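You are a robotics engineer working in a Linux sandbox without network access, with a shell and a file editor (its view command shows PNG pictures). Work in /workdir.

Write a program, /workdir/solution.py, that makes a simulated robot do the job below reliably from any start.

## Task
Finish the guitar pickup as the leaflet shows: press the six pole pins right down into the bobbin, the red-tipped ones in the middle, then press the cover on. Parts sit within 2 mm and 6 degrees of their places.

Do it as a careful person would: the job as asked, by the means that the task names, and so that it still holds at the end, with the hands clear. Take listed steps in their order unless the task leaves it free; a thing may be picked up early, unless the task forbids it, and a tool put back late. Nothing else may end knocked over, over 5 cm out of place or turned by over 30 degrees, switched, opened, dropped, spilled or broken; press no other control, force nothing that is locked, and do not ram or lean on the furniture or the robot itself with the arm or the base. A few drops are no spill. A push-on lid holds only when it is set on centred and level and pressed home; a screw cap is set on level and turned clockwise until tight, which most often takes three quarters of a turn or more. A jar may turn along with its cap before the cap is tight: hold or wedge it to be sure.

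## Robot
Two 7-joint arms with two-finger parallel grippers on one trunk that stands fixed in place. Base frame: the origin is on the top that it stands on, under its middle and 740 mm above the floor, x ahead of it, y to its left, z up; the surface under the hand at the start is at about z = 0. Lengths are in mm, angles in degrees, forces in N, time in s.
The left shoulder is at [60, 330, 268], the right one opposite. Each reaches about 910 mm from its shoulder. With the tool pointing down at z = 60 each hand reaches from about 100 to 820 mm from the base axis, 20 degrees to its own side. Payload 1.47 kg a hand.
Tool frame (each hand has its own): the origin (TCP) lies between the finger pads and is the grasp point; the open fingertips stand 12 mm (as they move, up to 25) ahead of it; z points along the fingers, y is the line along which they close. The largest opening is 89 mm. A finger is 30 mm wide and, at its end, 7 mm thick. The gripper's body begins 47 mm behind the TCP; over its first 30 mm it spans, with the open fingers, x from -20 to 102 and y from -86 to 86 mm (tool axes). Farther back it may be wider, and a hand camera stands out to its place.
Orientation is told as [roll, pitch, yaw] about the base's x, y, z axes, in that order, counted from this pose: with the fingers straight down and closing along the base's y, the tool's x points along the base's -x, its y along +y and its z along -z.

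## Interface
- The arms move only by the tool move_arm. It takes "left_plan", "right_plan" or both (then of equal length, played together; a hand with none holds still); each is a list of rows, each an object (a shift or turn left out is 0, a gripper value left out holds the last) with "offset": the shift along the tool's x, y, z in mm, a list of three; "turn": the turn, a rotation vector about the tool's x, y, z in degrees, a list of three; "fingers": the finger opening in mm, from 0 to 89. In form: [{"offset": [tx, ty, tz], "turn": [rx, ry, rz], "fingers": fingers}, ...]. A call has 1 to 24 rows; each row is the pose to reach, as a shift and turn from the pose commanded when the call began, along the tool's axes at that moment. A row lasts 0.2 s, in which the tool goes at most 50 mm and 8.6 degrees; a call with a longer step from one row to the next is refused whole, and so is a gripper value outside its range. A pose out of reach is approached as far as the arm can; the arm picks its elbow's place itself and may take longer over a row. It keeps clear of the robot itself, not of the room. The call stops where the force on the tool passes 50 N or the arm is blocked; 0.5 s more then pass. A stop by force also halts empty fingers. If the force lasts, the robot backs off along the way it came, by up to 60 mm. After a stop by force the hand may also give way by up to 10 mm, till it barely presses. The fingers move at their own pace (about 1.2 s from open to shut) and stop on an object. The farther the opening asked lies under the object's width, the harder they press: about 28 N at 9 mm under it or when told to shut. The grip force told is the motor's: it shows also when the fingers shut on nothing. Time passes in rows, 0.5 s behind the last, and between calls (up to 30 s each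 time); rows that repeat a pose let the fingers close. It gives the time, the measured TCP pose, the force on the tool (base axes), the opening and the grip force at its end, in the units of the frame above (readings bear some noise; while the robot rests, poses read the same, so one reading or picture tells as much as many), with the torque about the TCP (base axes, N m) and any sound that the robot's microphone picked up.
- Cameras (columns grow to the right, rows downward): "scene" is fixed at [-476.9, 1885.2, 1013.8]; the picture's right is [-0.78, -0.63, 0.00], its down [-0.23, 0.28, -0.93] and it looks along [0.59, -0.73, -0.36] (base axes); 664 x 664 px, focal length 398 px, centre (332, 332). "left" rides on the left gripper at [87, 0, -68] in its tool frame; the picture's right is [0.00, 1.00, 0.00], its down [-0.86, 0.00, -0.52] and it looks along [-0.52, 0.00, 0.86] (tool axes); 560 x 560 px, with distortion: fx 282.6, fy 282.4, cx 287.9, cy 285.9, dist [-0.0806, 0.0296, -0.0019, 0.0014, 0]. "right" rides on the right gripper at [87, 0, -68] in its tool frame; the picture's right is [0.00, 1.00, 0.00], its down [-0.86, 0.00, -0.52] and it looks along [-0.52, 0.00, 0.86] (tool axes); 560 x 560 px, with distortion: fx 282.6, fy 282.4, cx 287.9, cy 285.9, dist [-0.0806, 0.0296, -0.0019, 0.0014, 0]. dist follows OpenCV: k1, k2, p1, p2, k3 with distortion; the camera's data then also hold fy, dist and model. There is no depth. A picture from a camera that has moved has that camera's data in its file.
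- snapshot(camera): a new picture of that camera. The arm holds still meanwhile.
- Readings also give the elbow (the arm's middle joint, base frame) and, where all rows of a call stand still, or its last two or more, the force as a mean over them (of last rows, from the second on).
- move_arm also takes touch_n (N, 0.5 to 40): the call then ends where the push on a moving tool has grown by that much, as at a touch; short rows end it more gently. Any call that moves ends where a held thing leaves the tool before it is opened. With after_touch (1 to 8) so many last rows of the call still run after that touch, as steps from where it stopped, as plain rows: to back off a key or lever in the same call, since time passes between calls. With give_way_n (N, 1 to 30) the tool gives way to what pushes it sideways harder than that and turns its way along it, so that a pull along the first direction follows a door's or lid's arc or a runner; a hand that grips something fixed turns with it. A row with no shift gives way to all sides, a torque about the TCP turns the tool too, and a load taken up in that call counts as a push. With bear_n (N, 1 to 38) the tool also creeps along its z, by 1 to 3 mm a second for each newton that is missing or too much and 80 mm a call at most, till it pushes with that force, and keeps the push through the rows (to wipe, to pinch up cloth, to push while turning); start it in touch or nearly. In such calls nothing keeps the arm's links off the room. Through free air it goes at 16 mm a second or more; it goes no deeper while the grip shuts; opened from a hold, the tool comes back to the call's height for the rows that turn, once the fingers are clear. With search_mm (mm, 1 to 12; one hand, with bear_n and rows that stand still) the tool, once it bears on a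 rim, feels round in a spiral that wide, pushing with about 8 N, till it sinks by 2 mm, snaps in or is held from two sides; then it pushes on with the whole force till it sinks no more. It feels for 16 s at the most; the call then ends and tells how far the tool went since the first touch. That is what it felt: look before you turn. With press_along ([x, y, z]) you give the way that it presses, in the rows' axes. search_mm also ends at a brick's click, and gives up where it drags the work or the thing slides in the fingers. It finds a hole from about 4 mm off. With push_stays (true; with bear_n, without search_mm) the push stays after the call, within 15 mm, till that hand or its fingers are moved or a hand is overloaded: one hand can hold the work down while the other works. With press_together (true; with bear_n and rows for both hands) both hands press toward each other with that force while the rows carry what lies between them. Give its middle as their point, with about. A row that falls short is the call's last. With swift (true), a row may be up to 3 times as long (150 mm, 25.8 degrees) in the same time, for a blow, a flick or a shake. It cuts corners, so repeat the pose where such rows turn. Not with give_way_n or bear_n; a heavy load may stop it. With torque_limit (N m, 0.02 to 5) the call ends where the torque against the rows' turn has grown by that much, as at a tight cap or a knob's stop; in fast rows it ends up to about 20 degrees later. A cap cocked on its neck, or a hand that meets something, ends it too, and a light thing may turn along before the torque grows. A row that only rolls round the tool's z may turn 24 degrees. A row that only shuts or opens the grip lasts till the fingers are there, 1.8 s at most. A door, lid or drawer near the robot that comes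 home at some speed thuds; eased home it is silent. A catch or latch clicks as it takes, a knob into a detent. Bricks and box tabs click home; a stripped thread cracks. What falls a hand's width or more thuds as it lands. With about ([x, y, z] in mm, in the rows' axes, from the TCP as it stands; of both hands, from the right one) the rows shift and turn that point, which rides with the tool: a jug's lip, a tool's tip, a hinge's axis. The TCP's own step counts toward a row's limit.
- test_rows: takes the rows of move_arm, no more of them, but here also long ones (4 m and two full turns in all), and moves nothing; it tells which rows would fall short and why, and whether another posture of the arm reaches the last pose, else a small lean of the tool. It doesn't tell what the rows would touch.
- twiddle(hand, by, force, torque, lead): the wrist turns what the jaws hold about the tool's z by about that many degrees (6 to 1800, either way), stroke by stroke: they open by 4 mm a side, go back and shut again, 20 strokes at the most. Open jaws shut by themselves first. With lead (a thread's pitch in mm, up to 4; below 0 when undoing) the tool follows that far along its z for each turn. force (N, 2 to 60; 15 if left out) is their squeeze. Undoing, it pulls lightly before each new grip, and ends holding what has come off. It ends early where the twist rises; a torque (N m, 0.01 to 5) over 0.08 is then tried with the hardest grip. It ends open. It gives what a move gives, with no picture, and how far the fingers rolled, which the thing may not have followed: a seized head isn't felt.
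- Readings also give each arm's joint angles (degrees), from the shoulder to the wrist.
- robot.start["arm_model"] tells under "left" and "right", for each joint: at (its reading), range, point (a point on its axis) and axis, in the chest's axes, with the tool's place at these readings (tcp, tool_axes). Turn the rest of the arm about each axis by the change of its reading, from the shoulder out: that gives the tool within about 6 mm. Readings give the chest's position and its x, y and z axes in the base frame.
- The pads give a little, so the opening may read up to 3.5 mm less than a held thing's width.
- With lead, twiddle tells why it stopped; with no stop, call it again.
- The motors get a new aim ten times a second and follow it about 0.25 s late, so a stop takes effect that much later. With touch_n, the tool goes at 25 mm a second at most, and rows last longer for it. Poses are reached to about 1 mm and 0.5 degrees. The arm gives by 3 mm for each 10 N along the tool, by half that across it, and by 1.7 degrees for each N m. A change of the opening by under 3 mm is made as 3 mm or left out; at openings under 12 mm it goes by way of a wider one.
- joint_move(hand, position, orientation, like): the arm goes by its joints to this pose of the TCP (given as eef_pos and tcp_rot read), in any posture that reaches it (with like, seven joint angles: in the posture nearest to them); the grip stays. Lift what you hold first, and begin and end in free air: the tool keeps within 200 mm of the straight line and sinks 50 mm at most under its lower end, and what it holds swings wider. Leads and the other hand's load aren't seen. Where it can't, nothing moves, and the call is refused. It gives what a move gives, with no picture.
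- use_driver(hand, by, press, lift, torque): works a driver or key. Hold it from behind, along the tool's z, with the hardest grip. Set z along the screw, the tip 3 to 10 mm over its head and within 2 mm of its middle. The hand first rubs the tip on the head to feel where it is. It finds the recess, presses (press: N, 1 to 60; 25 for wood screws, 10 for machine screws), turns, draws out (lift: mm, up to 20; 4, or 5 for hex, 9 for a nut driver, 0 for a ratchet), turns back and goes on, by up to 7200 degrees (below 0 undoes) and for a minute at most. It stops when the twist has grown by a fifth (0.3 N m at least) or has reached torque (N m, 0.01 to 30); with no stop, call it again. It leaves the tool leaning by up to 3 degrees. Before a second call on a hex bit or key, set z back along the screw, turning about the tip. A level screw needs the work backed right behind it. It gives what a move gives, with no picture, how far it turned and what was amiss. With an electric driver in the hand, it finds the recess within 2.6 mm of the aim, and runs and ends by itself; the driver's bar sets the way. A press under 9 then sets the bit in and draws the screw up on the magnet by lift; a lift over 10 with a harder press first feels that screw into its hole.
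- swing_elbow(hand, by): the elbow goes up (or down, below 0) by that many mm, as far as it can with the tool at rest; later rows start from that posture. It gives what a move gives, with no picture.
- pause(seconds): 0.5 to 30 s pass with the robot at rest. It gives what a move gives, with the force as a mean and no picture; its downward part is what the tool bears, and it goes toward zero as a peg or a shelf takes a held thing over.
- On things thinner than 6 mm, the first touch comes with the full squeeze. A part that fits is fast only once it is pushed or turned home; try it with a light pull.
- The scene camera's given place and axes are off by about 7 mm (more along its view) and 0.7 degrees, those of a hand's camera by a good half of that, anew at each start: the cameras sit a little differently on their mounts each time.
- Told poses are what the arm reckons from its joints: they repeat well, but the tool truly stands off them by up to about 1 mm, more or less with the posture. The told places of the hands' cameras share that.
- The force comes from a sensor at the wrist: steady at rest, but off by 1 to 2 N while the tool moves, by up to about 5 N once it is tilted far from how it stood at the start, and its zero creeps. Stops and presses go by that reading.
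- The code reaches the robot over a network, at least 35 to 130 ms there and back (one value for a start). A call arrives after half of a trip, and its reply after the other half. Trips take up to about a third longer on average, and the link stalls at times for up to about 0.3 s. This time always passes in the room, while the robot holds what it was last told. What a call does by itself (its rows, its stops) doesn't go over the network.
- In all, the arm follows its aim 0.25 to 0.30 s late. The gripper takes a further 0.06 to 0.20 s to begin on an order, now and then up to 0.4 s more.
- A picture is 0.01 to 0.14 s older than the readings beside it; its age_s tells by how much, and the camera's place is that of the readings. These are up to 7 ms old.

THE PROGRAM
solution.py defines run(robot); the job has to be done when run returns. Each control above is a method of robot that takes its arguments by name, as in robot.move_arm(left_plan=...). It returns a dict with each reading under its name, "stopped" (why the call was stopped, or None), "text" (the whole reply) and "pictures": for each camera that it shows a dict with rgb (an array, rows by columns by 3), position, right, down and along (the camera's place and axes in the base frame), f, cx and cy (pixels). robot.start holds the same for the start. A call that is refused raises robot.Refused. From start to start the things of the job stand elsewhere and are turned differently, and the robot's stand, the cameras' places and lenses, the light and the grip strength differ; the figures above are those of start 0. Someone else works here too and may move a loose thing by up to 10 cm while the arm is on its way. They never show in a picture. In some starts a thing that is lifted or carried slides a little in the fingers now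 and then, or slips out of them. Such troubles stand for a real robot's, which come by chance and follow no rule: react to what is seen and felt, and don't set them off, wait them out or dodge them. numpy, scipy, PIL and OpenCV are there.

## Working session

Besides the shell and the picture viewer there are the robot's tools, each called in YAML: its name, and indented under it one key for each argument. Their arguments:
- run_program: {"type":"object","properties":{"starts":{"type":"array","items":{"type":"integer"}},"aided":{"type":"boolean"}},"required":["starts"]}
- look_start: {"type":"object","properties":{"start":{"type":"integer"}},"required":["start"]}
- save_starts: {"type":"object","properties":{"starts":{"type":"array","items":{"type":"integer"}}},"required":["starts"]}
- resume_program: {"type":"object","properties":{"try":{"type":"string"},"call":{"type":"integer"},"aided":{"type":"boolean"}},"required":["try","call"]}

Start 0 reads:
t: 0.0
left_eef_pos: [455.9, 250.2, 297.6]
left_tcp_rot: [0.0, 0.0, 0.1]
left_contact_force: [0.0, 0.0, 0.0]
left_wrist_torque: [0.0, 0.0, 0.0]
left_opening: 88.8
left_gripper_force: 0.1
left_joint angles: [72.6, -25.3, -50.9, 119.8, -19.9, 77.5, -151.0]
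left_elbow: [69.9, 433.0, 547.1]
right_eef_pos: [437.4, -153.1, 287.7]
right_tcp_rot: [0.0, 0.1, -0.1]
right_contact_force: [0.0, 0.0, 0.0]
right_wrist_torque: [0.0, 0.0, 0.0]
right_opening: 88.8
right_gripper_force: 0.0
right_joint angles: [83.2, -20.1, -50.6, 119.3, -15.9, 74.4, -141.1]
right_elbow: [92.0, -404.2, 555.0]
chest position: [-0.1, -0.1, 268.0]
chest axes: [[1.0, 0.0004, 0.0], [-0.0004, 1.0, 0.0], [0.0, 0.0, 1.0]]
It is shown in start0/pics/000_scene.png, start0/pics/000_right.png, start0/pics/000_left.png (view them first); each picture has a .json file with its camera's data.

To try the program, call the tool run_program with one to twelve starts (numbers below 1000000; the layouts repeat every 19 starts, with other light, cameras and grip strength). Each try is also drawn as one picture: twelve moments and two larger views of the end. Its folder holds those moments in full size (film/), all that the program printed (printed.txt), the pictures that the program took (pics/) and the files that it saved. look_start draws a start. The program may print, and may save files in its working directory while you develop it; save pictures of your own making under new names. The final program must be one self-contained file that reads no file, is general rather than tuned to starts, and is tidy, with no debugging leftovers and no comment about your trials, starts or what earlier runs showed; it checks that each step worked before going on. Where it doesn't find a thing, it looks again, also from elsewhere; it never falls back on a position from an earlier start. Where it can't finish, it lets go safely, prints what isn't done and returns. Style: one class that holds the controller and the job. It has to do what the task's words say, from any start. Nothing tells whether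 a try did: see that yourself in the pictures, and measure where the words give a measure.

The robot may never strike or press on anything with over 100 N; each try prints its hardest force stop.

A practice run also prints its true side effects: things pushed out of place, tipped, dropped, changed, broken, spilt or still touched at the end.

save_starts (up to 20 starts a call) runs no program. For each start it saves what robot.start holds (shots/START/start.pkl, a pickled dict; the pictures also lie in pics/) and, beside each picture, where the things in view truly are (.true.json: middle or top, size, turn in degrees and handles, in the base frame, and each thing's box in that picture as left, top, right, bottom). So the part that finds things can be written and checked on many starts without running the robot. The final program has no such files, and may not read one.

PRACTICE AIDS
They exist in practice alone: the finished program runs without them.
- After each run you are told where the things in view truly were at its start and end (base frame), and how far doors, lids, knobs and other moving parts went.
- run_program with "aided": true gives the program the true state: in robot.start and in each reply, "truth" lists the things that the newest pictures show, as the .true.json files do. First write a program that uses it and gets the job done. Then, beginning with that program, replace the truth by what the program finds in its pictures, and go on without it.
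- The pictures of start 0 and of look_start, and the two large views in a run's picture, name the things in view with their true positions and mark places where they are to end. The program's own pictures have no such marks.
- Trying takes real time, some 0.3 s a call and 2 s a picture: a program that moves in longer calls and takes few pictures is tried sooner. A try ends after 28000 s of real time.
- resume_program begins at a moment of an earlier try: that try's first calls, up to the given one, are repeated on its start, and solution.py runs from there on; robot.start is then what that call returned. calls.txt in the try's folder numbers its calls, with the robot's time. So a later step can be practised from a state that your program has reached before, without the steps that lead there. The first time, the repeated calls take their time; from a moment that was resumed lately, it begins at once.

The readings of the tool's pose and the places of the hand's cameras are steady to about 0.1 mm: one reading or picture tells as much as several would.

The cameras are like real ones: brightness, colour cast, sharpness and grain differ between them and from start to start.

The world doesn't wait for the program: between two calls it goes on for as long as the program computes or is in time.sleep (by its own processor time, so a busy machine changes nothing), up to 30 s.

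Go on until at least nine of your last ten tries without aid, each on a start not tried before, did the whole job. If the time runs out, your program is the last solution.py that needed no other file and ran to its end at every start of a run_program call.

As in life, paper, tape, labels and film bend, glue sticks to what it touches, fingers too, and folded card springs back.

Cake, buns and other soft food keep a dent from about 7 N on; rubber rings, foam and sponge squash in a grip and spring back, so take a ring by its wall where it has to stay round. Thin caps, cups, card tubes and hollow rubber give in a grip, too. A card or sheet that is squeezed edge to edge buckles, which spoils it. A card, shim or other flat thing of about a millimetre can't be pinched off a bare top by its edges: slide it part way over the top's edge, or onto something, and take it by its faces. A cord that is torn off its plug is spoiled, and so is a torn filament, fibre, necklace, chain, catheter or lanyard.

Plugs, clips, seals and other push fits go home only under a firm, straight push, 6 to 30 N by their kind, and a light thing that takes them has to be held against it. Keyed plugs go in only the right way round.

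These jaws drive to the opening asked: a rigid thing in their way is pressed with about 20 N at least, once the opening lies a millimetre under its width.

```bash
cd /workdir; ls -laR . | head -50; cat start0/pics/*.json; nproc; free -g; python3 -c "import cv2, scipy, numpy; print(cv2.__version__, scipy.__version__, numpy.__version__)"
```

```text
.:
total 16
drwxr-xr-x  4 agent agent 4096 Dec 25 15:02 .
drwxr-xr-x 22 root  root  4096 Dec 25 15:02 ..
drwxr-xr-x  2 agent agent 4096 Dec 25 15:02 pics
drwxr-xr-x  3 agent agent 4096 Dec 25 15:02 start0

./pics:
total 8
drwxr-xr-x 2 agent agent 4096 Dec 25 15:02 .
drwxr-xr-x 4 agent agent 4096 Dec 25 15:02 ..

./start0:
total 12
drwxr-xr-x 3 agent agent 4096 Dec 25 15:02 .
drwxr-xr-x 4 agent agent 4096 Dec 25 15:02 ..
drwxr-xr-x 2 agent agent 4096 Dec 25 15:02 pics

./start0/pics:
total 1432
drwxr-xr-x 2 agent agent   4096 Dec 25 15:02 .
drwxr-xr-x 3 agent agent   4096 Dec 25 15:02 ..
-rw-r--r-- 1 agent agent    273 Jan  1  1970 000_left.json
-rw-r--r-- 1 agent agent 401676 Jan  1  1970 000_left.png
-rw-r--r-- 1 agent agent    272 Jan  1  1970 000_right.json
-rw-r--r-- 1 agent agent 456487 Jan  1  1970 000_right.png
-rw-r--r-- 1 agent agent    199 Jan  1  1970 000_scene.json
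-rw-r--r-- 1 agent agent 578302 Jan  1  1970 000_scene.png
{"position": [368.7, 250.5, 366.1], "right": [-0.0009, 1.0, -0.0013], "down": [0.8565, 0.0014, 0.5161], "along": [0.5161, -0.0006, -0.8565], "f": 282.6, "cx": 287.9, "cy": 285.9, "fy": 282.4, "dist": [-0.0806, 0.0296, -0.0019, 0.0014, 0], "model": "radial", "age_s": 0.033}{"position": [351.1, -152.6, 355.4], "right": [0.0022, 1.0, -0.0007], "down": [0.857, -0.0015, 0.5153], "along": [0.5153, -0.0018, -0.857], "f": 282.6, "cx": 287.9, "cy": 285.9, "fy": 282.4, "dist": [-0.0806, 0.0296, -0.0019, 0.0014, 0], "model": "radial", "age_s": 0.052}{"position": [-476.9, 1885.2, 1013.8], "right": [-0.7772, -0.6292, 0.0], "down": [-0.2257, 0.2788, -0.9334], "along": [0.5874, -0.7255, -0.3587], "f": 398.1, "cx": 332.0, "cy": 332.0, "age_s": 0.041}2
               total        used        free      shared  buff/cache   available
Mem:               3           0           3           0           0           3
Swap:              0           0           0
4.12.0 1.16.1 2.3.5
```

View /workdir/start0/pics/000_scene.png

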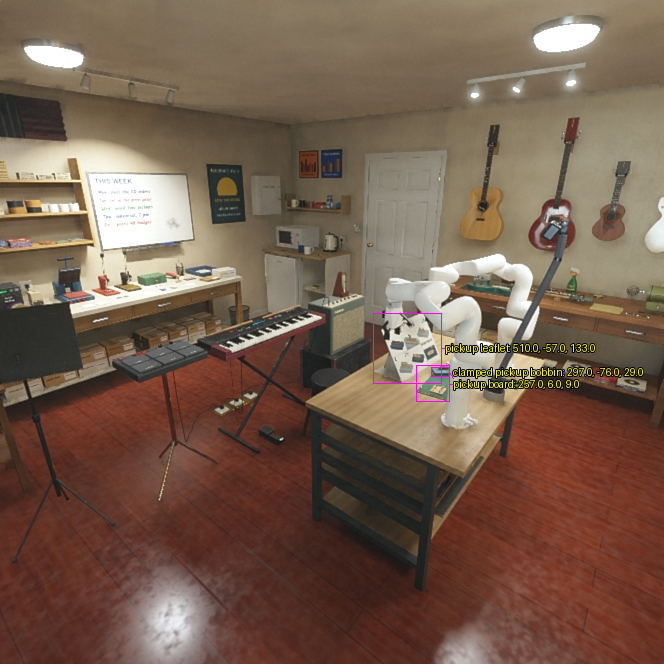

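View /workdir/start0/pics/000_right.png

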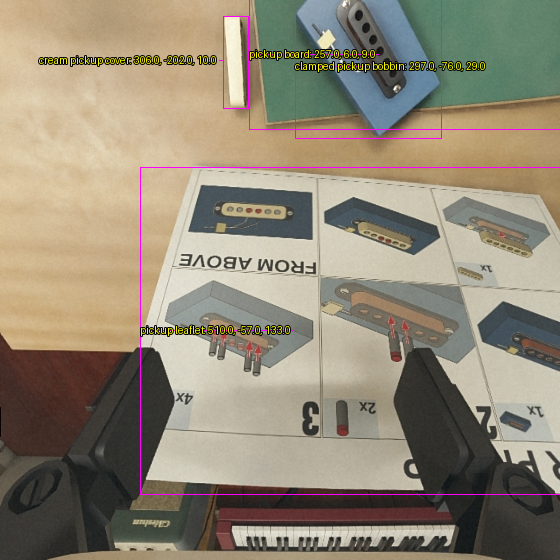

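View /workdir/start0/pics/000_left.png

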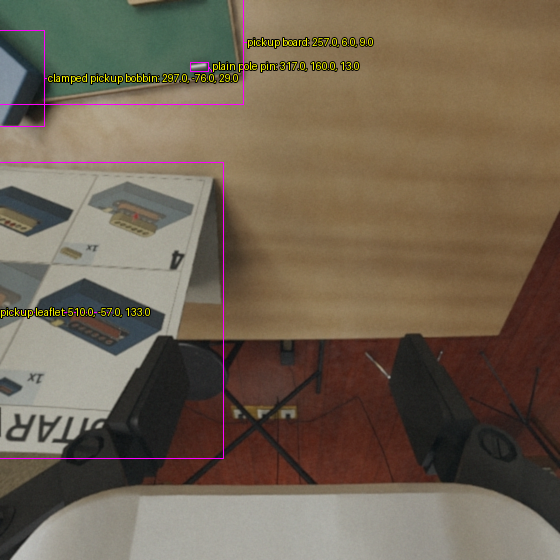

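save_starts:
  starts: [0,1,2,3,4,5,6,7,8,9,10,11,12,13,14,15,16,17,18]

```text
shots/0: start.pkl, pics/000_scene.true.json, pics/000_right.true.json, pics/000_left.true.json
shots/1: start.pkl, pics/000_scene.true.json, pics/000_right.true.json, pics/000_left.true.json
shots/2: start.pkl, pics/000_scene.true.json, pics/000_right.true.json, pics/000_left.true.json
shots/3: start.pkl, pics/000_scene.true.json, pics/000_right.true.json, pics/000_left.true.json
shots/4: start.pkl, pics/000_scene.true.json, pics/000_right.true.json, pics/000_left.true.json
shots/5: start.pkl, pics/000_scene.true.json, pics/000_right.true.json, pics/000_left.true.json
shots/6: start.pkl, pics/000_scene.true.json, pics/000_right.true.json, pics/000_left.true.json
shots/7: start.pkl, pics/000_scene.true.json, pics/000_right.true.json, pics/000_left.true.json
shots/8: start.pkl, pics/000_scene.true.json, pics/000_right.true.json, pics/000_left.true.json
shots/9: start.pkl, pics/000_scene.true.json, pics/000_right.true.json, pics/000_left.true.json
shots/10: start.pkl, pics/000_scene.true.json, pics/000_right.true.json, pics/000_left.true.json
shots/11: start.pkl, pics/000_scene.true.json, pics/000_right.true.json, pics/000_left.true.json
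shots/12: start.pkl, pics/000_scene.true.json, pics/000_right.true.json, pics/000_left.true.json
shots/13: start.pkl, pics/000_scene.true.json, pics/000_right.true.json, pics/000_left.true.json
shots/14: start.pkl, pics/000_scene.true.json, pics/000_right.true.json, pics/000_left.true.json
shots/15: start.pkl, pics/000_scene.true.json, pics/000_right.true.json, pics/000_left.true.json
shots/16: start.pkl, pics/000_scene.true.json, pics/000_right.true.json, pics/000_left.true.json
shots/17: start.pkl, pics/000_scene.true.json, pics/000_right.true.json, pics/000_left.true.json
shots/18: start.pkl, pics/000_scene.true.json, pics/000_right.true.json, pics/000_left.true.json
```

look_start:
  start: 1

```text
t: 0.0
left_eef_pos: [377.5, 105.1, 325.7]
left_tcp_rot: [0.0, 0.0, 0.1]
left_contact_force: [0.0, 0.0, 0.0]
left_wrist_torque: [0.0, 0.0, 0.0]
left_opening: 88.8
left_gripper_force: 0.1
left_joint angles: [49.7, -17.9, -12.2, 118.7, -3.8, 78.9, -141.1]
left_elbow: [41.9, 369.1, 562.9]
right_eef_pos: [409.6, -275.6, 340.8]
right_tcp_rot: [-0.1, 0.2, 0.0]
right_contact_force: [0.0, 0.0, 0.0]
right_wrist_torque: [0.0, 0.0, 0.0]
right_opening: 88.8
right_gripper_force: 0.1
right_joint angles: [87.3, -49.7, -49.4, 118.9, -35.6, 97.2, -134.8]
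right_elbow: [90.0, -532.9, 484.0]
chest position: [-0.0, -0.0, 267.9]
chest axes: [[1.0, 0.0004, 0.0], [-0.0004, 1.0, 0.0], [0.0, 0.0, 1.0]]
head pan, tilt: [-2.1, 60.9]
pictures: runs/002_start1/pics/000_scene.png, runs/002_start1/pics/000_right.png, runs/002_start1/pics/000_left.png
```

```bash
cd /workdir; for s in 0 1 2; do echo == $s; for c in scene right left; do cat shots/$s/pics/000_$c.true.json; echo; done; done; python3 -c "
import pickle
d=pickle.load(open('shots/0/start.pkl','rb'))
for k,v in d.items():
    if k=='pictures':
        for c,p in v.items(): print(c,{a:(b if a!='rgb' else b.shape) for a,b in p.items()})
    else: print(k,repr(v))
"; ls shots/1/pics
```

```text
== 0
{"time_s": 0.0, "things": [{"name": "clamped pickup bobbin", "centre": [297.0, -76.0, 29.0], "size": [130.0, 70.0, 37.0], "yaw": -138.0, "tilt": 0, "foot_top_z": [10.0, 47.0], "box": [431, 367, 449, 376]}, {"name": "plain pole pin", "centre": [317.0, 160.0, 13.0], "size": [6.0, 6.0, 17.0], "yaw": 6.0, "tilt": 90, "foot_top_z": [9.0, 17.0]}, {"name": "cream pickup cover", "centre": [306.0, -202.0, 10.0], "size": [72.0, 20.0, 14.0], "yaw": -1.0, "tilt": 90, "foot_top_z": [0.0, 20.0]}, {"name": "pickup leaflet", "centre": [510.0, -57.0, 133.0], "size": [420.0, 193.0, 265.0], "yaw": -94.0, "tilt": 0, "foot_top_z": [0.0, 265.0], "box": [373, 313, 441, 383]}, {"name": "pickup board", "centre": [257.0, 6.0, 9.0], "size": [380.0, 170.0, 18.0], "yaw": -85.0, "tilt": 0, "foot_top_z": [0.0, 18.0], "box": [416, 365, 449, 401]}]}
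{"time_s": 0.0, "things": [{"name": "clamped pickup bobbin", "centre": [297.0, -76.0, 29.0], "size": [130.0, 70.0, 37.0], "yaw": -138.0, "tilt": 0, "foot_top_z": [10.0, 47.0], "box": [295, -7, 441, 138]}, {"name": "plain pole pin", "centre": [317.0, 160.0, 13.0], "size": [6.0, 6.0, 17.0], "yaw": 6.0, "tilt": 90, "foot_top_z": [9.0, 17.0]}, {"name": "cream pickup cover", "centre": [306.0, -202.0, 10.0], "size": [72.0, 20.0, 14.0], "yaw": -1.0, "tilt": 90, "foot_top_z": [0.0, 20.0], "box": [223, 16, 248, 108]}, {"name": "pickup leaflet", "centre": [510.0, -57.0, 133.0], "size": [420.0, 193.0, 265.0], "yaw": -94.0, "tilt": 0, "foot_top_z": [0.0, 265.0], "box": [140, 167, 580, 494]}, {"name": "pickup board", "centre": [257.0, 6.0, 9.0], "size": [380.0, 170.0, 18.0], "yaw": -85.0, "tilt": 0, "foot_top_z": [0.0, 18.0], "box": [249, -16, 590, 129]}]}
{"time_s": 0.0, "things": [{"name": "clamped pickup bobbin", "centre": [297.0, -76.0, 29.0], "size": [130.0, 70.0, 37.0], "yaw": -138.0, "tilt": 0, "foot_top_z": [10.0, 47.0], "box": [-6, 30, 44, 126]}, {"name": "plain pole pin", "centre": [317.0, 160.0, 13.0], "size": [6.0, 6.0, 17.0], "yaw": 6.0, "tilt": 90, "foot_top_z": [9.0, 17.0], "box": [190, 62, 208, 71]}, {"name": "cream pickup cover", "centre": [306.0, -202.0, 10.0], "size": [72.0, 20.0, 14.0], "yaw": -1.0, "tilt": 90, "foot_top_z": [0.0, 20.0]}, {"name": "pickup leaflet", "centre": [510.0, -57.0, 133.0], "size": [420.0, 193.0, 265.0], "yaw": -94.0, "tilt": 0, "foot_top_z": [0.0, 265.0], "box": [-1, 162, 223, 458]}, {"name": "pickup board", "centre": [257.0, 6.0, 9.0], "size": [380.0, 170.0, 18.0], "yaw": -85.0, "tilt": 0, "foot_top_z": [0.0, 18.0], "box": [-10, -14, 243, 104]}]}
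== 1
{"time_s": 0.0, "things": [{"name": "clamped pickup bobbin", "centre": [248.0, -106.0, 29.0], "size": [130.0, 70.0, 37.0], "yaw": -88.0, "tilt": 0, "foot_top_z": [10.0, 47.0], "box": [342, 345, 399, 377]}, {"name": "plain pole pin", "centre": [228.0, 47.0, 22.0], "size": [6.0, 6.0, 17.0], "yaw": -88.0, "tilt": 0, "foot_top_z": [13.0, 30.0]}, {"name": "plain pole pin", "centre": [229.0, -1.0, 22.0], "size": [6.0, 6.0, 17.0], "yaw": -88.0, "tilt": 0, "foot_top_z": [13.0, 30.0]}, {"name": "red-tipped pole pin", "centre": [228.0, 23.0, 23.0], "size": [6.0, 6.0, 19.0], "yaw": -88.0, "tilt": 0, "foot_top_z": [13.0, 32.0]}, {"name": "red-tipped pole pin", "centre": [261.0, 0.0, 23.0], "size": [6.0, 6.0, 19.0], "yaw": -88.0, "tilt": 0, "foot_top_z": [13.0, 32.0]}, {"name": "plain pole pin", "centre": [329.0, 82.0, 13.0], "size": [6.0, 6.0, 17.0], "yaw": -127.0, "tilt": 90, "foot_top_z": [9.0, 17.0]}, {"name": "plain pole pin", "centre": [260.0, 24.0, 22.0], "size": [6.0, 6.0, 17.0], "yaw": -88.0, "tilt": 0, "foot_top_z": [13.0, 30.0]}, {"name": "cream pickup cover", "centre": [310.0, -219.0, 17.0], "size": [72.0, 20.0, 14.0], "yaw": -142.0, "tilt": 0, "foot_top_z": [10.0, 24.0], "box": [399, 326, 423, 350]}, {"name": "pickup leaflet", "centre": [547.0, -94.0, 133.0], "size": [420.0, 193.0, 265.0], "yaw": -92.0, "tilt": 0, "foot_top_z": [0.0, 265.0], "box": [276, 181, 449, 298]}, {"name": "pickup board", "centre": [258.0, -106.0, 9.0], "size": [380.0, 170.0, 18.0], "yaw": -88.0, "tilt": 0, "foot_top_z": [0.0, 18.0], "box": [293, 327, 451, 398]}]}
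{"time_s": 0.0, "things": [{"name": "clamped pickup bobbin", "centre": [248.0, -106.0, 29.0], "size": [130.0, 70.0, 37.0], "yaw": -88.0, "tilt": 0, "foot_top_z": [10.0, 47.0], "box": [378, 0, 523, 92]}, {"name": "plain pole pin", "centre": [228.0, 47.0, 22.0], "size": [6.0, 6.0, 17.0], "yaw": -88.0, "tilt": 0, "foot_top_z": [13.0, 30.0]}, {"name": "plain pole pin", "centre": [229.0, -1.0, 22.0], "size": [6.0, 6.0, 17.0], "yaw": -88.0, "tilt": 0, "foot_top_z": [13.0, 30.0], "box": [542, 19, 560, 33]}, {"name": "red-tipped pole pin", "centre": [228.0, 23.0, 23.0], "size": [6.0, 6.0, 19.0], "yaw": -88.0, "tilt": 0, "foot_top_z": [13.0, 32.0], "box": [566, 15, 586, 31]}, {"name": "red-tipped pole pin", "centre": [261.0, 0.0, 23.0], "size": [6.0, 6.0, 19.0], "yaw": -88.0, "tilt": 0, "foot_top_z": [13.0, 32.0], "box": [528, 61, 545, 72]}, {"name": "plain pole pin", "centre": [329.0, 82.0, 13.0], "size": [6.0, 6.0, 17.0], "yaw": -127.0, "tilt": 90, "foot_top_z": [9.0, 17.0], "box": [559, 128, 577, 143]}, {"name": "plain pole pin", "centre": [260.0, 24.0, 22.0], "size": [6.0, 6.0, 17.0], "yaw": -88.0, "tilt": 0, "foot_top_z": [13.0, 30.0], "box": [550, 59, 567, 70]}, {"name": "cream pickup cover", "centre": [310.0, -219.0, 17.0], "size": [72.0, 20.0, 14.0], "yaw": -142.0, "tilt": 0, "foot_top_z": [10.0, 24.0], "box": [316, 82, 360, 142]}, {"name": "pickup leaflet", "centre": [547.0, -94.0, 133.0], "size": [420.0, 193.0, 265.0], "yaw": -92.0, "tilt": 0, "foot_top_z": [0.0, 265.0], "box": [256, 216, 580, 459]}, {"name": "pickup board", "centre": [258.0, -106.0, 9.0], "size": [380.0, 170.0, 18.0], "yaw": -88.0, "tilt": 0, "foot_top_z": [0.0, 18.0], "box": [271, -16, 590, 149]}]}
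{"time_s": 0.0, "things": [{"name": "clamped pickup bobbin", "centre": [248.0, -106.0, 29.0], "size": [130.0, 70.0, 37.0], "yaw": -88.0, "tilt": 0, "foot_top_z": [10.0, 47.0], "box": [16, 34, 166, 121]}, {"name": "plain pole pin", "centre": [228.0, 47.0, 22.0], "size": [6.0, 6.0, 17.0], "yaw": -88.0, "tilt": 0, "foot_top_z": [13.0, 30.0], "box": [227, 51, 236, 62]}, {"name": "plain pole pin", "centre": [229.0, -1.0, 22.0], "size": [6.0, 6.0, 17.0], "yaw": -88.0, "tilt": 0, "foot_top_z": [13.0, 30.0], "box": [182, 53, 193, 63]}, {"name": "red-tipped pole pin", "centre": [228.0, 23.0, 23.0], "size": [6.0, 6.0, 19.0], "yaw": -88.0, "tilt": 0, "foot_top_z": [13.0, 32.0], "box": [204, 51, 214, 62]}, {"name": "red-tipped pole pin", "centre": [261.0, 0.0, 23.0], "size": [6.0, 6.0, 19.0], "yaw": -88.0, "tilt": 0, "foot_top_z": [13.0, 32.0], "box": [187, 89, 198, 98]}, {"name": "plain pole pin", "centre": [329.0, 82.0, 13.0], "size": [6.0, 6.0, 17.0], "yaw": -127.0, "tilt": 90, "foot_top_z": [9.0, 17.0], "box": [262, 149, 273, 163]}, {"name": "plain pole pin", "centre": [260.0, 24.0, 22.0], "size": [6.0, 6.0, 17.0], "yaw": -88.0, "tilt": 0, "foot_top_z": [13.0, 30.0], "box": [209, 88, 218, 96]}, {"name": "cream pickup cover", "centre": [310.0, -219.0, 17.0], "size": [72.0, 20.0, 14.0], "yaw": -142.0, "tilt": 0, "foot_top_z": [10.0, 24.0], "box": [-2, 114, 62, 173]}, {"name": "pickup leaflet", "centre": [547.0, -94.0, 133.0], "size": [420.0, 193.0, 265.0], "yaw": -92.0, "tilt": 0, "foot_top_z": [0.0, 265.0], "box": [-1, 238, 296, 489]}, {"name": "pickup board", "centre": [258.0, -106.0, 9.0], "size": [380.0, 170.0, 18.0], "yaw": -88.0, "tilt": 0, "foot_top_z": [0.0, 18.0], "box": [-10, -14, 273, 175]}]}
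== 2
{"time_s": 0.0, "things": [{"name": "clamped pickup bobbin", "centre": [244.0, -30.0, 29.0], "size": [130.0, 70.0, 37.0], "yaw": -170.0, "tilt": 0, "foot_top_z": [10.0, 47.0], "box": [334, 314, 361, 354]}, {"name": "plain pole pin", "centre": [230.0, 151.0, 22.0], "size": [6.0, 6.0, 17.0], "yaw": -90.0, "tilt": 0, "foot_top_z": [13.0, 30.0]}, {"name": "plain pole pin", "centre": [243.0, 75.0, 13.0], "size": [6.0, 6.0, 17.0], "yaw": -86.0, "tilt": 90, "foot_top_z": [10.0, 16.0]}, {"name": "red-tipped pole pin", "centre": [200.0, 165.0, 13.0], "size": [6.0, 6.0, 19.0], "yaw": -85.0, "tilt": 90, "foot_top_z": [10.0, 16.0]}, {"name": "red-tipped pole pin", "centre": [262.0, 103.0, 23.0], "size": [6.0, 6.0, 19.0], "yaw": -90.0, "tilt": 0, "foot_top_z": [13.0, 32.0]}, {"name": "plain pole pin", "centre": [317.0, 145.0, 13.0], "size": [6.0, 6.0, 17.0], "yaw": -99.0, "tilt": 90, "foot_top_z": [10.0, 16.0]}, {"name": "plain pole pin", "centre": [262.0, 127.0, 22.0], "size": [6.0, 6.0, 17.0], "yaw": -90.0, "tilt": 0, "foot_top_z": [13.0, 30.0]}, {"name": "cream pickup cover", "centre": [252.0, -179.0, 17.0], "size": [72.0, 20.0, 14.0], "yaw": 108.0, "tilt": 0, "foot_top_z": [10.0, 24.0], "box": [381, 328, 403, 339]}, {"name": "pickup leaflet", "centre": [516.0, -118.0, 133.0], "size": [420.0, 193.0, 265.0], "yaw": -85.0, "tilt": 0, "foot_top_z": [0.0, 265.0], "box": [310, 199, 450, 296]}, {"name": "pickup board", "centre": [256.0, -3.0, 9.0], "size": [380.0, 170.0, 18.0], "yaw": -90.0, "tilt": 0, "foot_top_z": [0.0, 18.0], "box": [280, 309, 397, 358]}]}
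{"time_s": 0.0, "things": [{"name": "clamped pickup bobbin", "centre": [244.0, -30.0, 29.0], "size": [130.0, 70.0, 37.0], "yaw": -170.0, "tilt": 0, "foot_top_z": [10.0, 47.0], "box": [294, -6, 368, 134]}, {"name": "plain pole pin", "centre": [230.0, 151.0, 22.0], "size": [6.0, 6.0, 17.0], "yaw": -90.0, "tilt": 0, "foot_top_z": [13.0, 30.0], "box": [486, 48, 499, 58]}, {"name": "plain pole pin", "centre": [243.0, 75.0, 13.0], "size": [6.0, 6.0, 17.0], "yaw": -86.0, "tilt": 90, "foot_top_z": [10.0, 16.0], "box": [416, 58, 423, 76]}, {"name": "red-tipped pole pin", "centre": [200.0, 165.0, 13.0], "size": [6.0, 6.0, 19.0], "yaw": -85.0, "tilt": 90, "foot_top_z": [10.0, 16.0], "box": [503, 6, 516, 30]}, {"name": "red-tipped pole pin", "centre": [262.0, 103.0, 23.0], "size": [6.0, 6.0, 19.0], "yaw": -90.0, "tilt": 0, "foot_top_z": [13.0, 32.0], "box": [437, 82, 449, 90]}, {"name": "plain pole pin", "centre": [317.0, 145.0, 13.0], "size": [6.0, 6.0, 17.0], "yaw": -99.0, "tilt": 90, "foot_top_z": [10.0, 16.0], "box": [453, 129, 464, 144]}, {"name": "plain pole pin", "centre": [262.0, 127.0, 22.0], "size": [6.0, 6.0, 17.0], "yaw": -90.0, "tilt": 0, "foot_top_z": [13.0, 30.0], "box": [456, 83, 468, 90]}, {"name": "cream pickup cover", "centre": [252.0, -179.0, 17.0], "size": [72.0, 20.0, 14.0], "yaw": 108.0, "tilt": 0, "foot_top_z": [10.0, 24.0], "box": [176, 56, 237, 96]}, {"name": "pickup leaflet", "centre": [516.0, -118.0, 133.0], "size": [420.0, 193.0, 265.0], "yaw": -85.0, "tilt": 0, "foot_top_z": [0.0, 265.0], "box": [74, 199, 469, 436]}, {"name": "pickup board", "centre": [256.0, -3.0, 9.0], "size": [380.0, 170.0, 18.0], "yaw": -90.0, "tilt": 0, "foot_top_z": [0.0, 18.0], "box": [184, -11, 537, 158]}]}
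{"time_s": 0.0, "things": [{"name": "clamped pickup bobbin", "centre": [244.0, -30.0, 29.0], "size": [130.0, 70.0, 37.0], "yaw": -170.0, "tilt": 0, "foot_top_z": [10.0, 47.0], "box": [-10, -14, 80, 130]}, {"name": "plain pole pin", "centre": [230.0, 151.0, 22.0], "size": [6.0, 6.0, 17.0], "yaw": -90.0, "tilt": 0, "foot_top_z": [13.0, 30.0], "box": [188, 7, 200, 22]}, {"name": "plain pole pin", "centre": [243.0, 75.0, 13.0], "size": [6.0, 6.0, 17.0], "yaw": -86.0, "tilt": 90, "foot_top_z": [10.0, 16.0], "box": [109, 26, 127, 52]}, {"name": "red-tipped pole pin", "centre": [200.0, 165.0, 13.0], "size": [6.0, 6.0, 19.0], "yaw": -85.0, "tilt": 90, "foot_top_z": [10.0, 16.0]}, {"name": "red-tipped pole pin", "centre": [262.0, 103.0, 23.0], "size": [6.0, 6.0, 19.0], "yaw": -90.0, "tilt": 0, "foot_top_z": [13.0, 32.0], "box": [141, 56, 155, 68]}, {"name": "plain pole pin", "centre": [317.0, 145.0, 13.0], "size": [6.0, 6.0, 17.0], "yaw": -99.0, "tilt": 90, "foot_top_z": [10.0, 16.0], "box": [201, 117, 208, 136]}, {"name": "plain pole pin", "centre": [262.0, 127.0, 22.0], "size": [6.0, 6.0, 17.0], "yaw": -90.0, "tilt": 0, "foot_top_z": [13.0, 30.0], "box": [168, 55, 180, 68]}, {"name": "cream pickup cover", "centre": [252.0, -179.0, 17.0], "size": [72.0, 20.0, 14.0], "yaw": 108.0, "tilt": 0, "foot_top_z": [10.0, 24.0]}, {"name": "pickup leaflet", "centre": [516.0, -118.0, 133.0], "size": [420.0, 193.0, 265.0], "yaw": -85.0, "tilt": 0, "foot_top_z": [0.0, 265.0], "box": [-2, 205, 209, 521]}, {"name": "pickup board", "centre": [256.0, -3.0, 9.0], "size": [380.0, 170.0, 18.0], "yaw": -90.0, "tilt": 0, "foot_top_z": [0.0, 18.0], "box": [-10, -14, 249, 157]}]}
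stopped None
text 't: 0.0\nleft_eef_pos: [455.9, 250.2, 297.6]\nleft_tcp_rot: [0.0, 0.0, 0.1]\nleft_contact_force: [0.0, 0.0, 0.0]\nleft_wrist_torque: [0.0, 0.0, 0.0]\nleft_opening: 88.8\nleft_gripper_force: 0.1\nleft_joint angles: [72.6, -25.3, -50.9, 119.8, -19.9, 77.5, -151.0]\nleft_elbow: [69.9, 433.0, 547.1]\nright_eef_pos: [437.4, -153.1, 287.7]\nright_tcp_rot: [0.0, 0.1, -0.1]\nright_contact_force: [0.0, 0.0, 0.0]\nright_wrist_torque: [0.0, 0.0, 0.0]\nright_opening: 88.8\nright_gripper_force: 0.0\nright_joint angles: [83.2, -20.1, -50.6, 119.3, -15.9, 74.4, -141.1]\nright_elbow: [92.0, -404.2, 555.0]\nchest position: [-0.1, -0.1, 268.0]\nchest axes: [[1.0, 0.0004, 0.0], [-0.0004, 1.0, 0.0], [0.0, 0.0, 1.0]]'
t 0.0
left_eef_pos [455.9, 250.2, 297.6]
left_tcp_rot [0.0, 0.0, 0.1]
left_contact_force [0.0, 0.0, 0.0]
left_wrist_torque [0.0, 0.0, 0.0]
left_opening 88.8
left_gripper_force 0.1
left_joint angles [72.6, -25.3, -50.9, 119.8, -19.9, 77.5, -151.0]
left_elbow [69.9, 433.0, 547.1]
right_eef_pos [437.4, -153.1, 287.7]
right_tcp_rot [0.0, 0.1, -0.1]
right_contact_force [0.0, 0.0, 0.0]
right_wrist_torque [0.0, 0.0, 0.0]
right_opening 88.8
right_gripper_force 0.0
right_joint angles [83.2, -20.1, -50.6, 119.3, -15.9, 74.4, -141.1]
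right_elbow [92.0, -404.2, 555.0]
chest position [-0.1, -0.1, 268.0]
chest axes [[1.0, 0.0004, 0.0], [-0.0004, 1.0, 0.0], [0.0, 0.0, 1.0]]
scene {'position': array([-476.9, 1885.2, 1013.8]), 'right': array([-0.7772, -0.6292,  0.    ]), 'down': array([-0.2257,  0.2788, -0.9334]), 'along': array([ 0.5874, -0.7255, -0.3587]), 'f': 398.1, 'cx': 332.0, 'cy': 332.0, 'age_s': 0.041, 'rgb': (664, 664, 3)}
right {'position': array([ 351.1, -152.6,  355.4]), 'right': array([ 2.2e-03,  1.0e+00, -7.0e-04]), 'down': array([ 0.857 , -0.0015,  0.5153]), 'along': array([ 0.5153, -0.0018, -0.857 ]), 'f': 282.6, 'cx': 287.9, 'cy': 285.9, 'fy': 282.4, 'dist': array([-0.0806,  0.0296, -0.0019,  0.0014,  0.    ]), 'model': 'radial', 'age_s': 0.052, 'rgb': (560, 560, 3)}
left {'position': array([368.7, 250.5, 366.1]), 'right': array([-9.0e-04,  1.0e+00, -1.3e-03]), 'down': array([0.8565, 0.0014, 0.5161]), 'along': array([ 5.161e-01, -6.000e-04, -8.565e-01]), 'f': 282.6, 'cx': 287.9, 'cy': 285.9, 'fy': 282.4, 'dist': array([-0.0806,  0.0296, -0.0019,  0.0014,  0.    ]), 'model': 'radial', 'age_s': 0.033, 'rgb': (560, 560, 3)}
arm_model {'left': {'at': [72.56, -25.33, -50.91, 119.82, -19.87, 77.52, -150.99], 'range': [[-175.0, 175.0], [-116.0, 118.0], [-175.0, 175.0], [-3.0, 181.0], [-175.0, 175.0], [-95.0, 178.0], [-175.0, 175.0]], 'point': [[60.0, 330.0, 0.0], [60.0, 330.0, 0.0], [22.4, 449.6, 264.9], [70.3, 433.2, 279.0], [389.4, 286.7, 276.4], [389.4, 286.7, 276.4], [455.9, 249.9, 179.4]], 'axis': [[0.0, 0.0, -1.0], [0.9541, 0.2996, 0.0], [0.1282, -0.4081, -0.9039], [0.3913, 0.8583, -0.3321], [-0.8544, 0.4729, 0.2155], [0.4842, 0.8749, -0.0002], [-0.0004, 0.0005, 1.0]], 'slides': [False, False, False, False, False, False, False], 'tcp': [456.0, 249.8, 29.6], 'tool_axes': [[-1.0, -0.0008, -0.0004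], [-0.0008, 1.0, -0.0005], [0.0004, -0.0005, -1.0]]}, 'right': {'at': [83.2, -20.08, -50.58, 119.26, -15.93, 74.43, -141.09], 'range': [[-175.0, 175.0], [-116.0, 118.0], [-175.0, 175.0], [-3.0, 181.0], [-175.0, 175.0], [-95.0, 178.0], [-175.0, 175.0]], 'point': [[60.0, -330.0, 0.0], [60.0, -330.0, 0.0], [48.1, -429.9, 275.2], [92.1, -403.6, 286.7], [378.2, -201.0, 266.4], [378.2, -201.0, 266.4], [437.3, -153.3, 169.3]], 'axis': [[0.0, 0.0, 1.0], [-0.993, 0.1183, 0.0], [-0.0406, -0.341, 0.9392], [-0.5446, 0.7956, 0.2653], [0.7507, 0.6035, -0.2688], [-0.6264, 0.7795, 0.001], [-0.001, 0.0005, -1.0]], 'slides': [False, False, False, False, False, False, False], 'tcp': [437.2, -153.3, 19.5], 'tool_axes': [[-1.0, 0.0022, 0.001], [0.0022, 1.0, 0.0005], [-0.001, 0.0005, -1.0]]}}
000_left.json
000_left.png
000_left.true.json
000_right.json
000_right.png
000_right.true.json
000_scene.json
000_scene.png
000_scene.true.json
```

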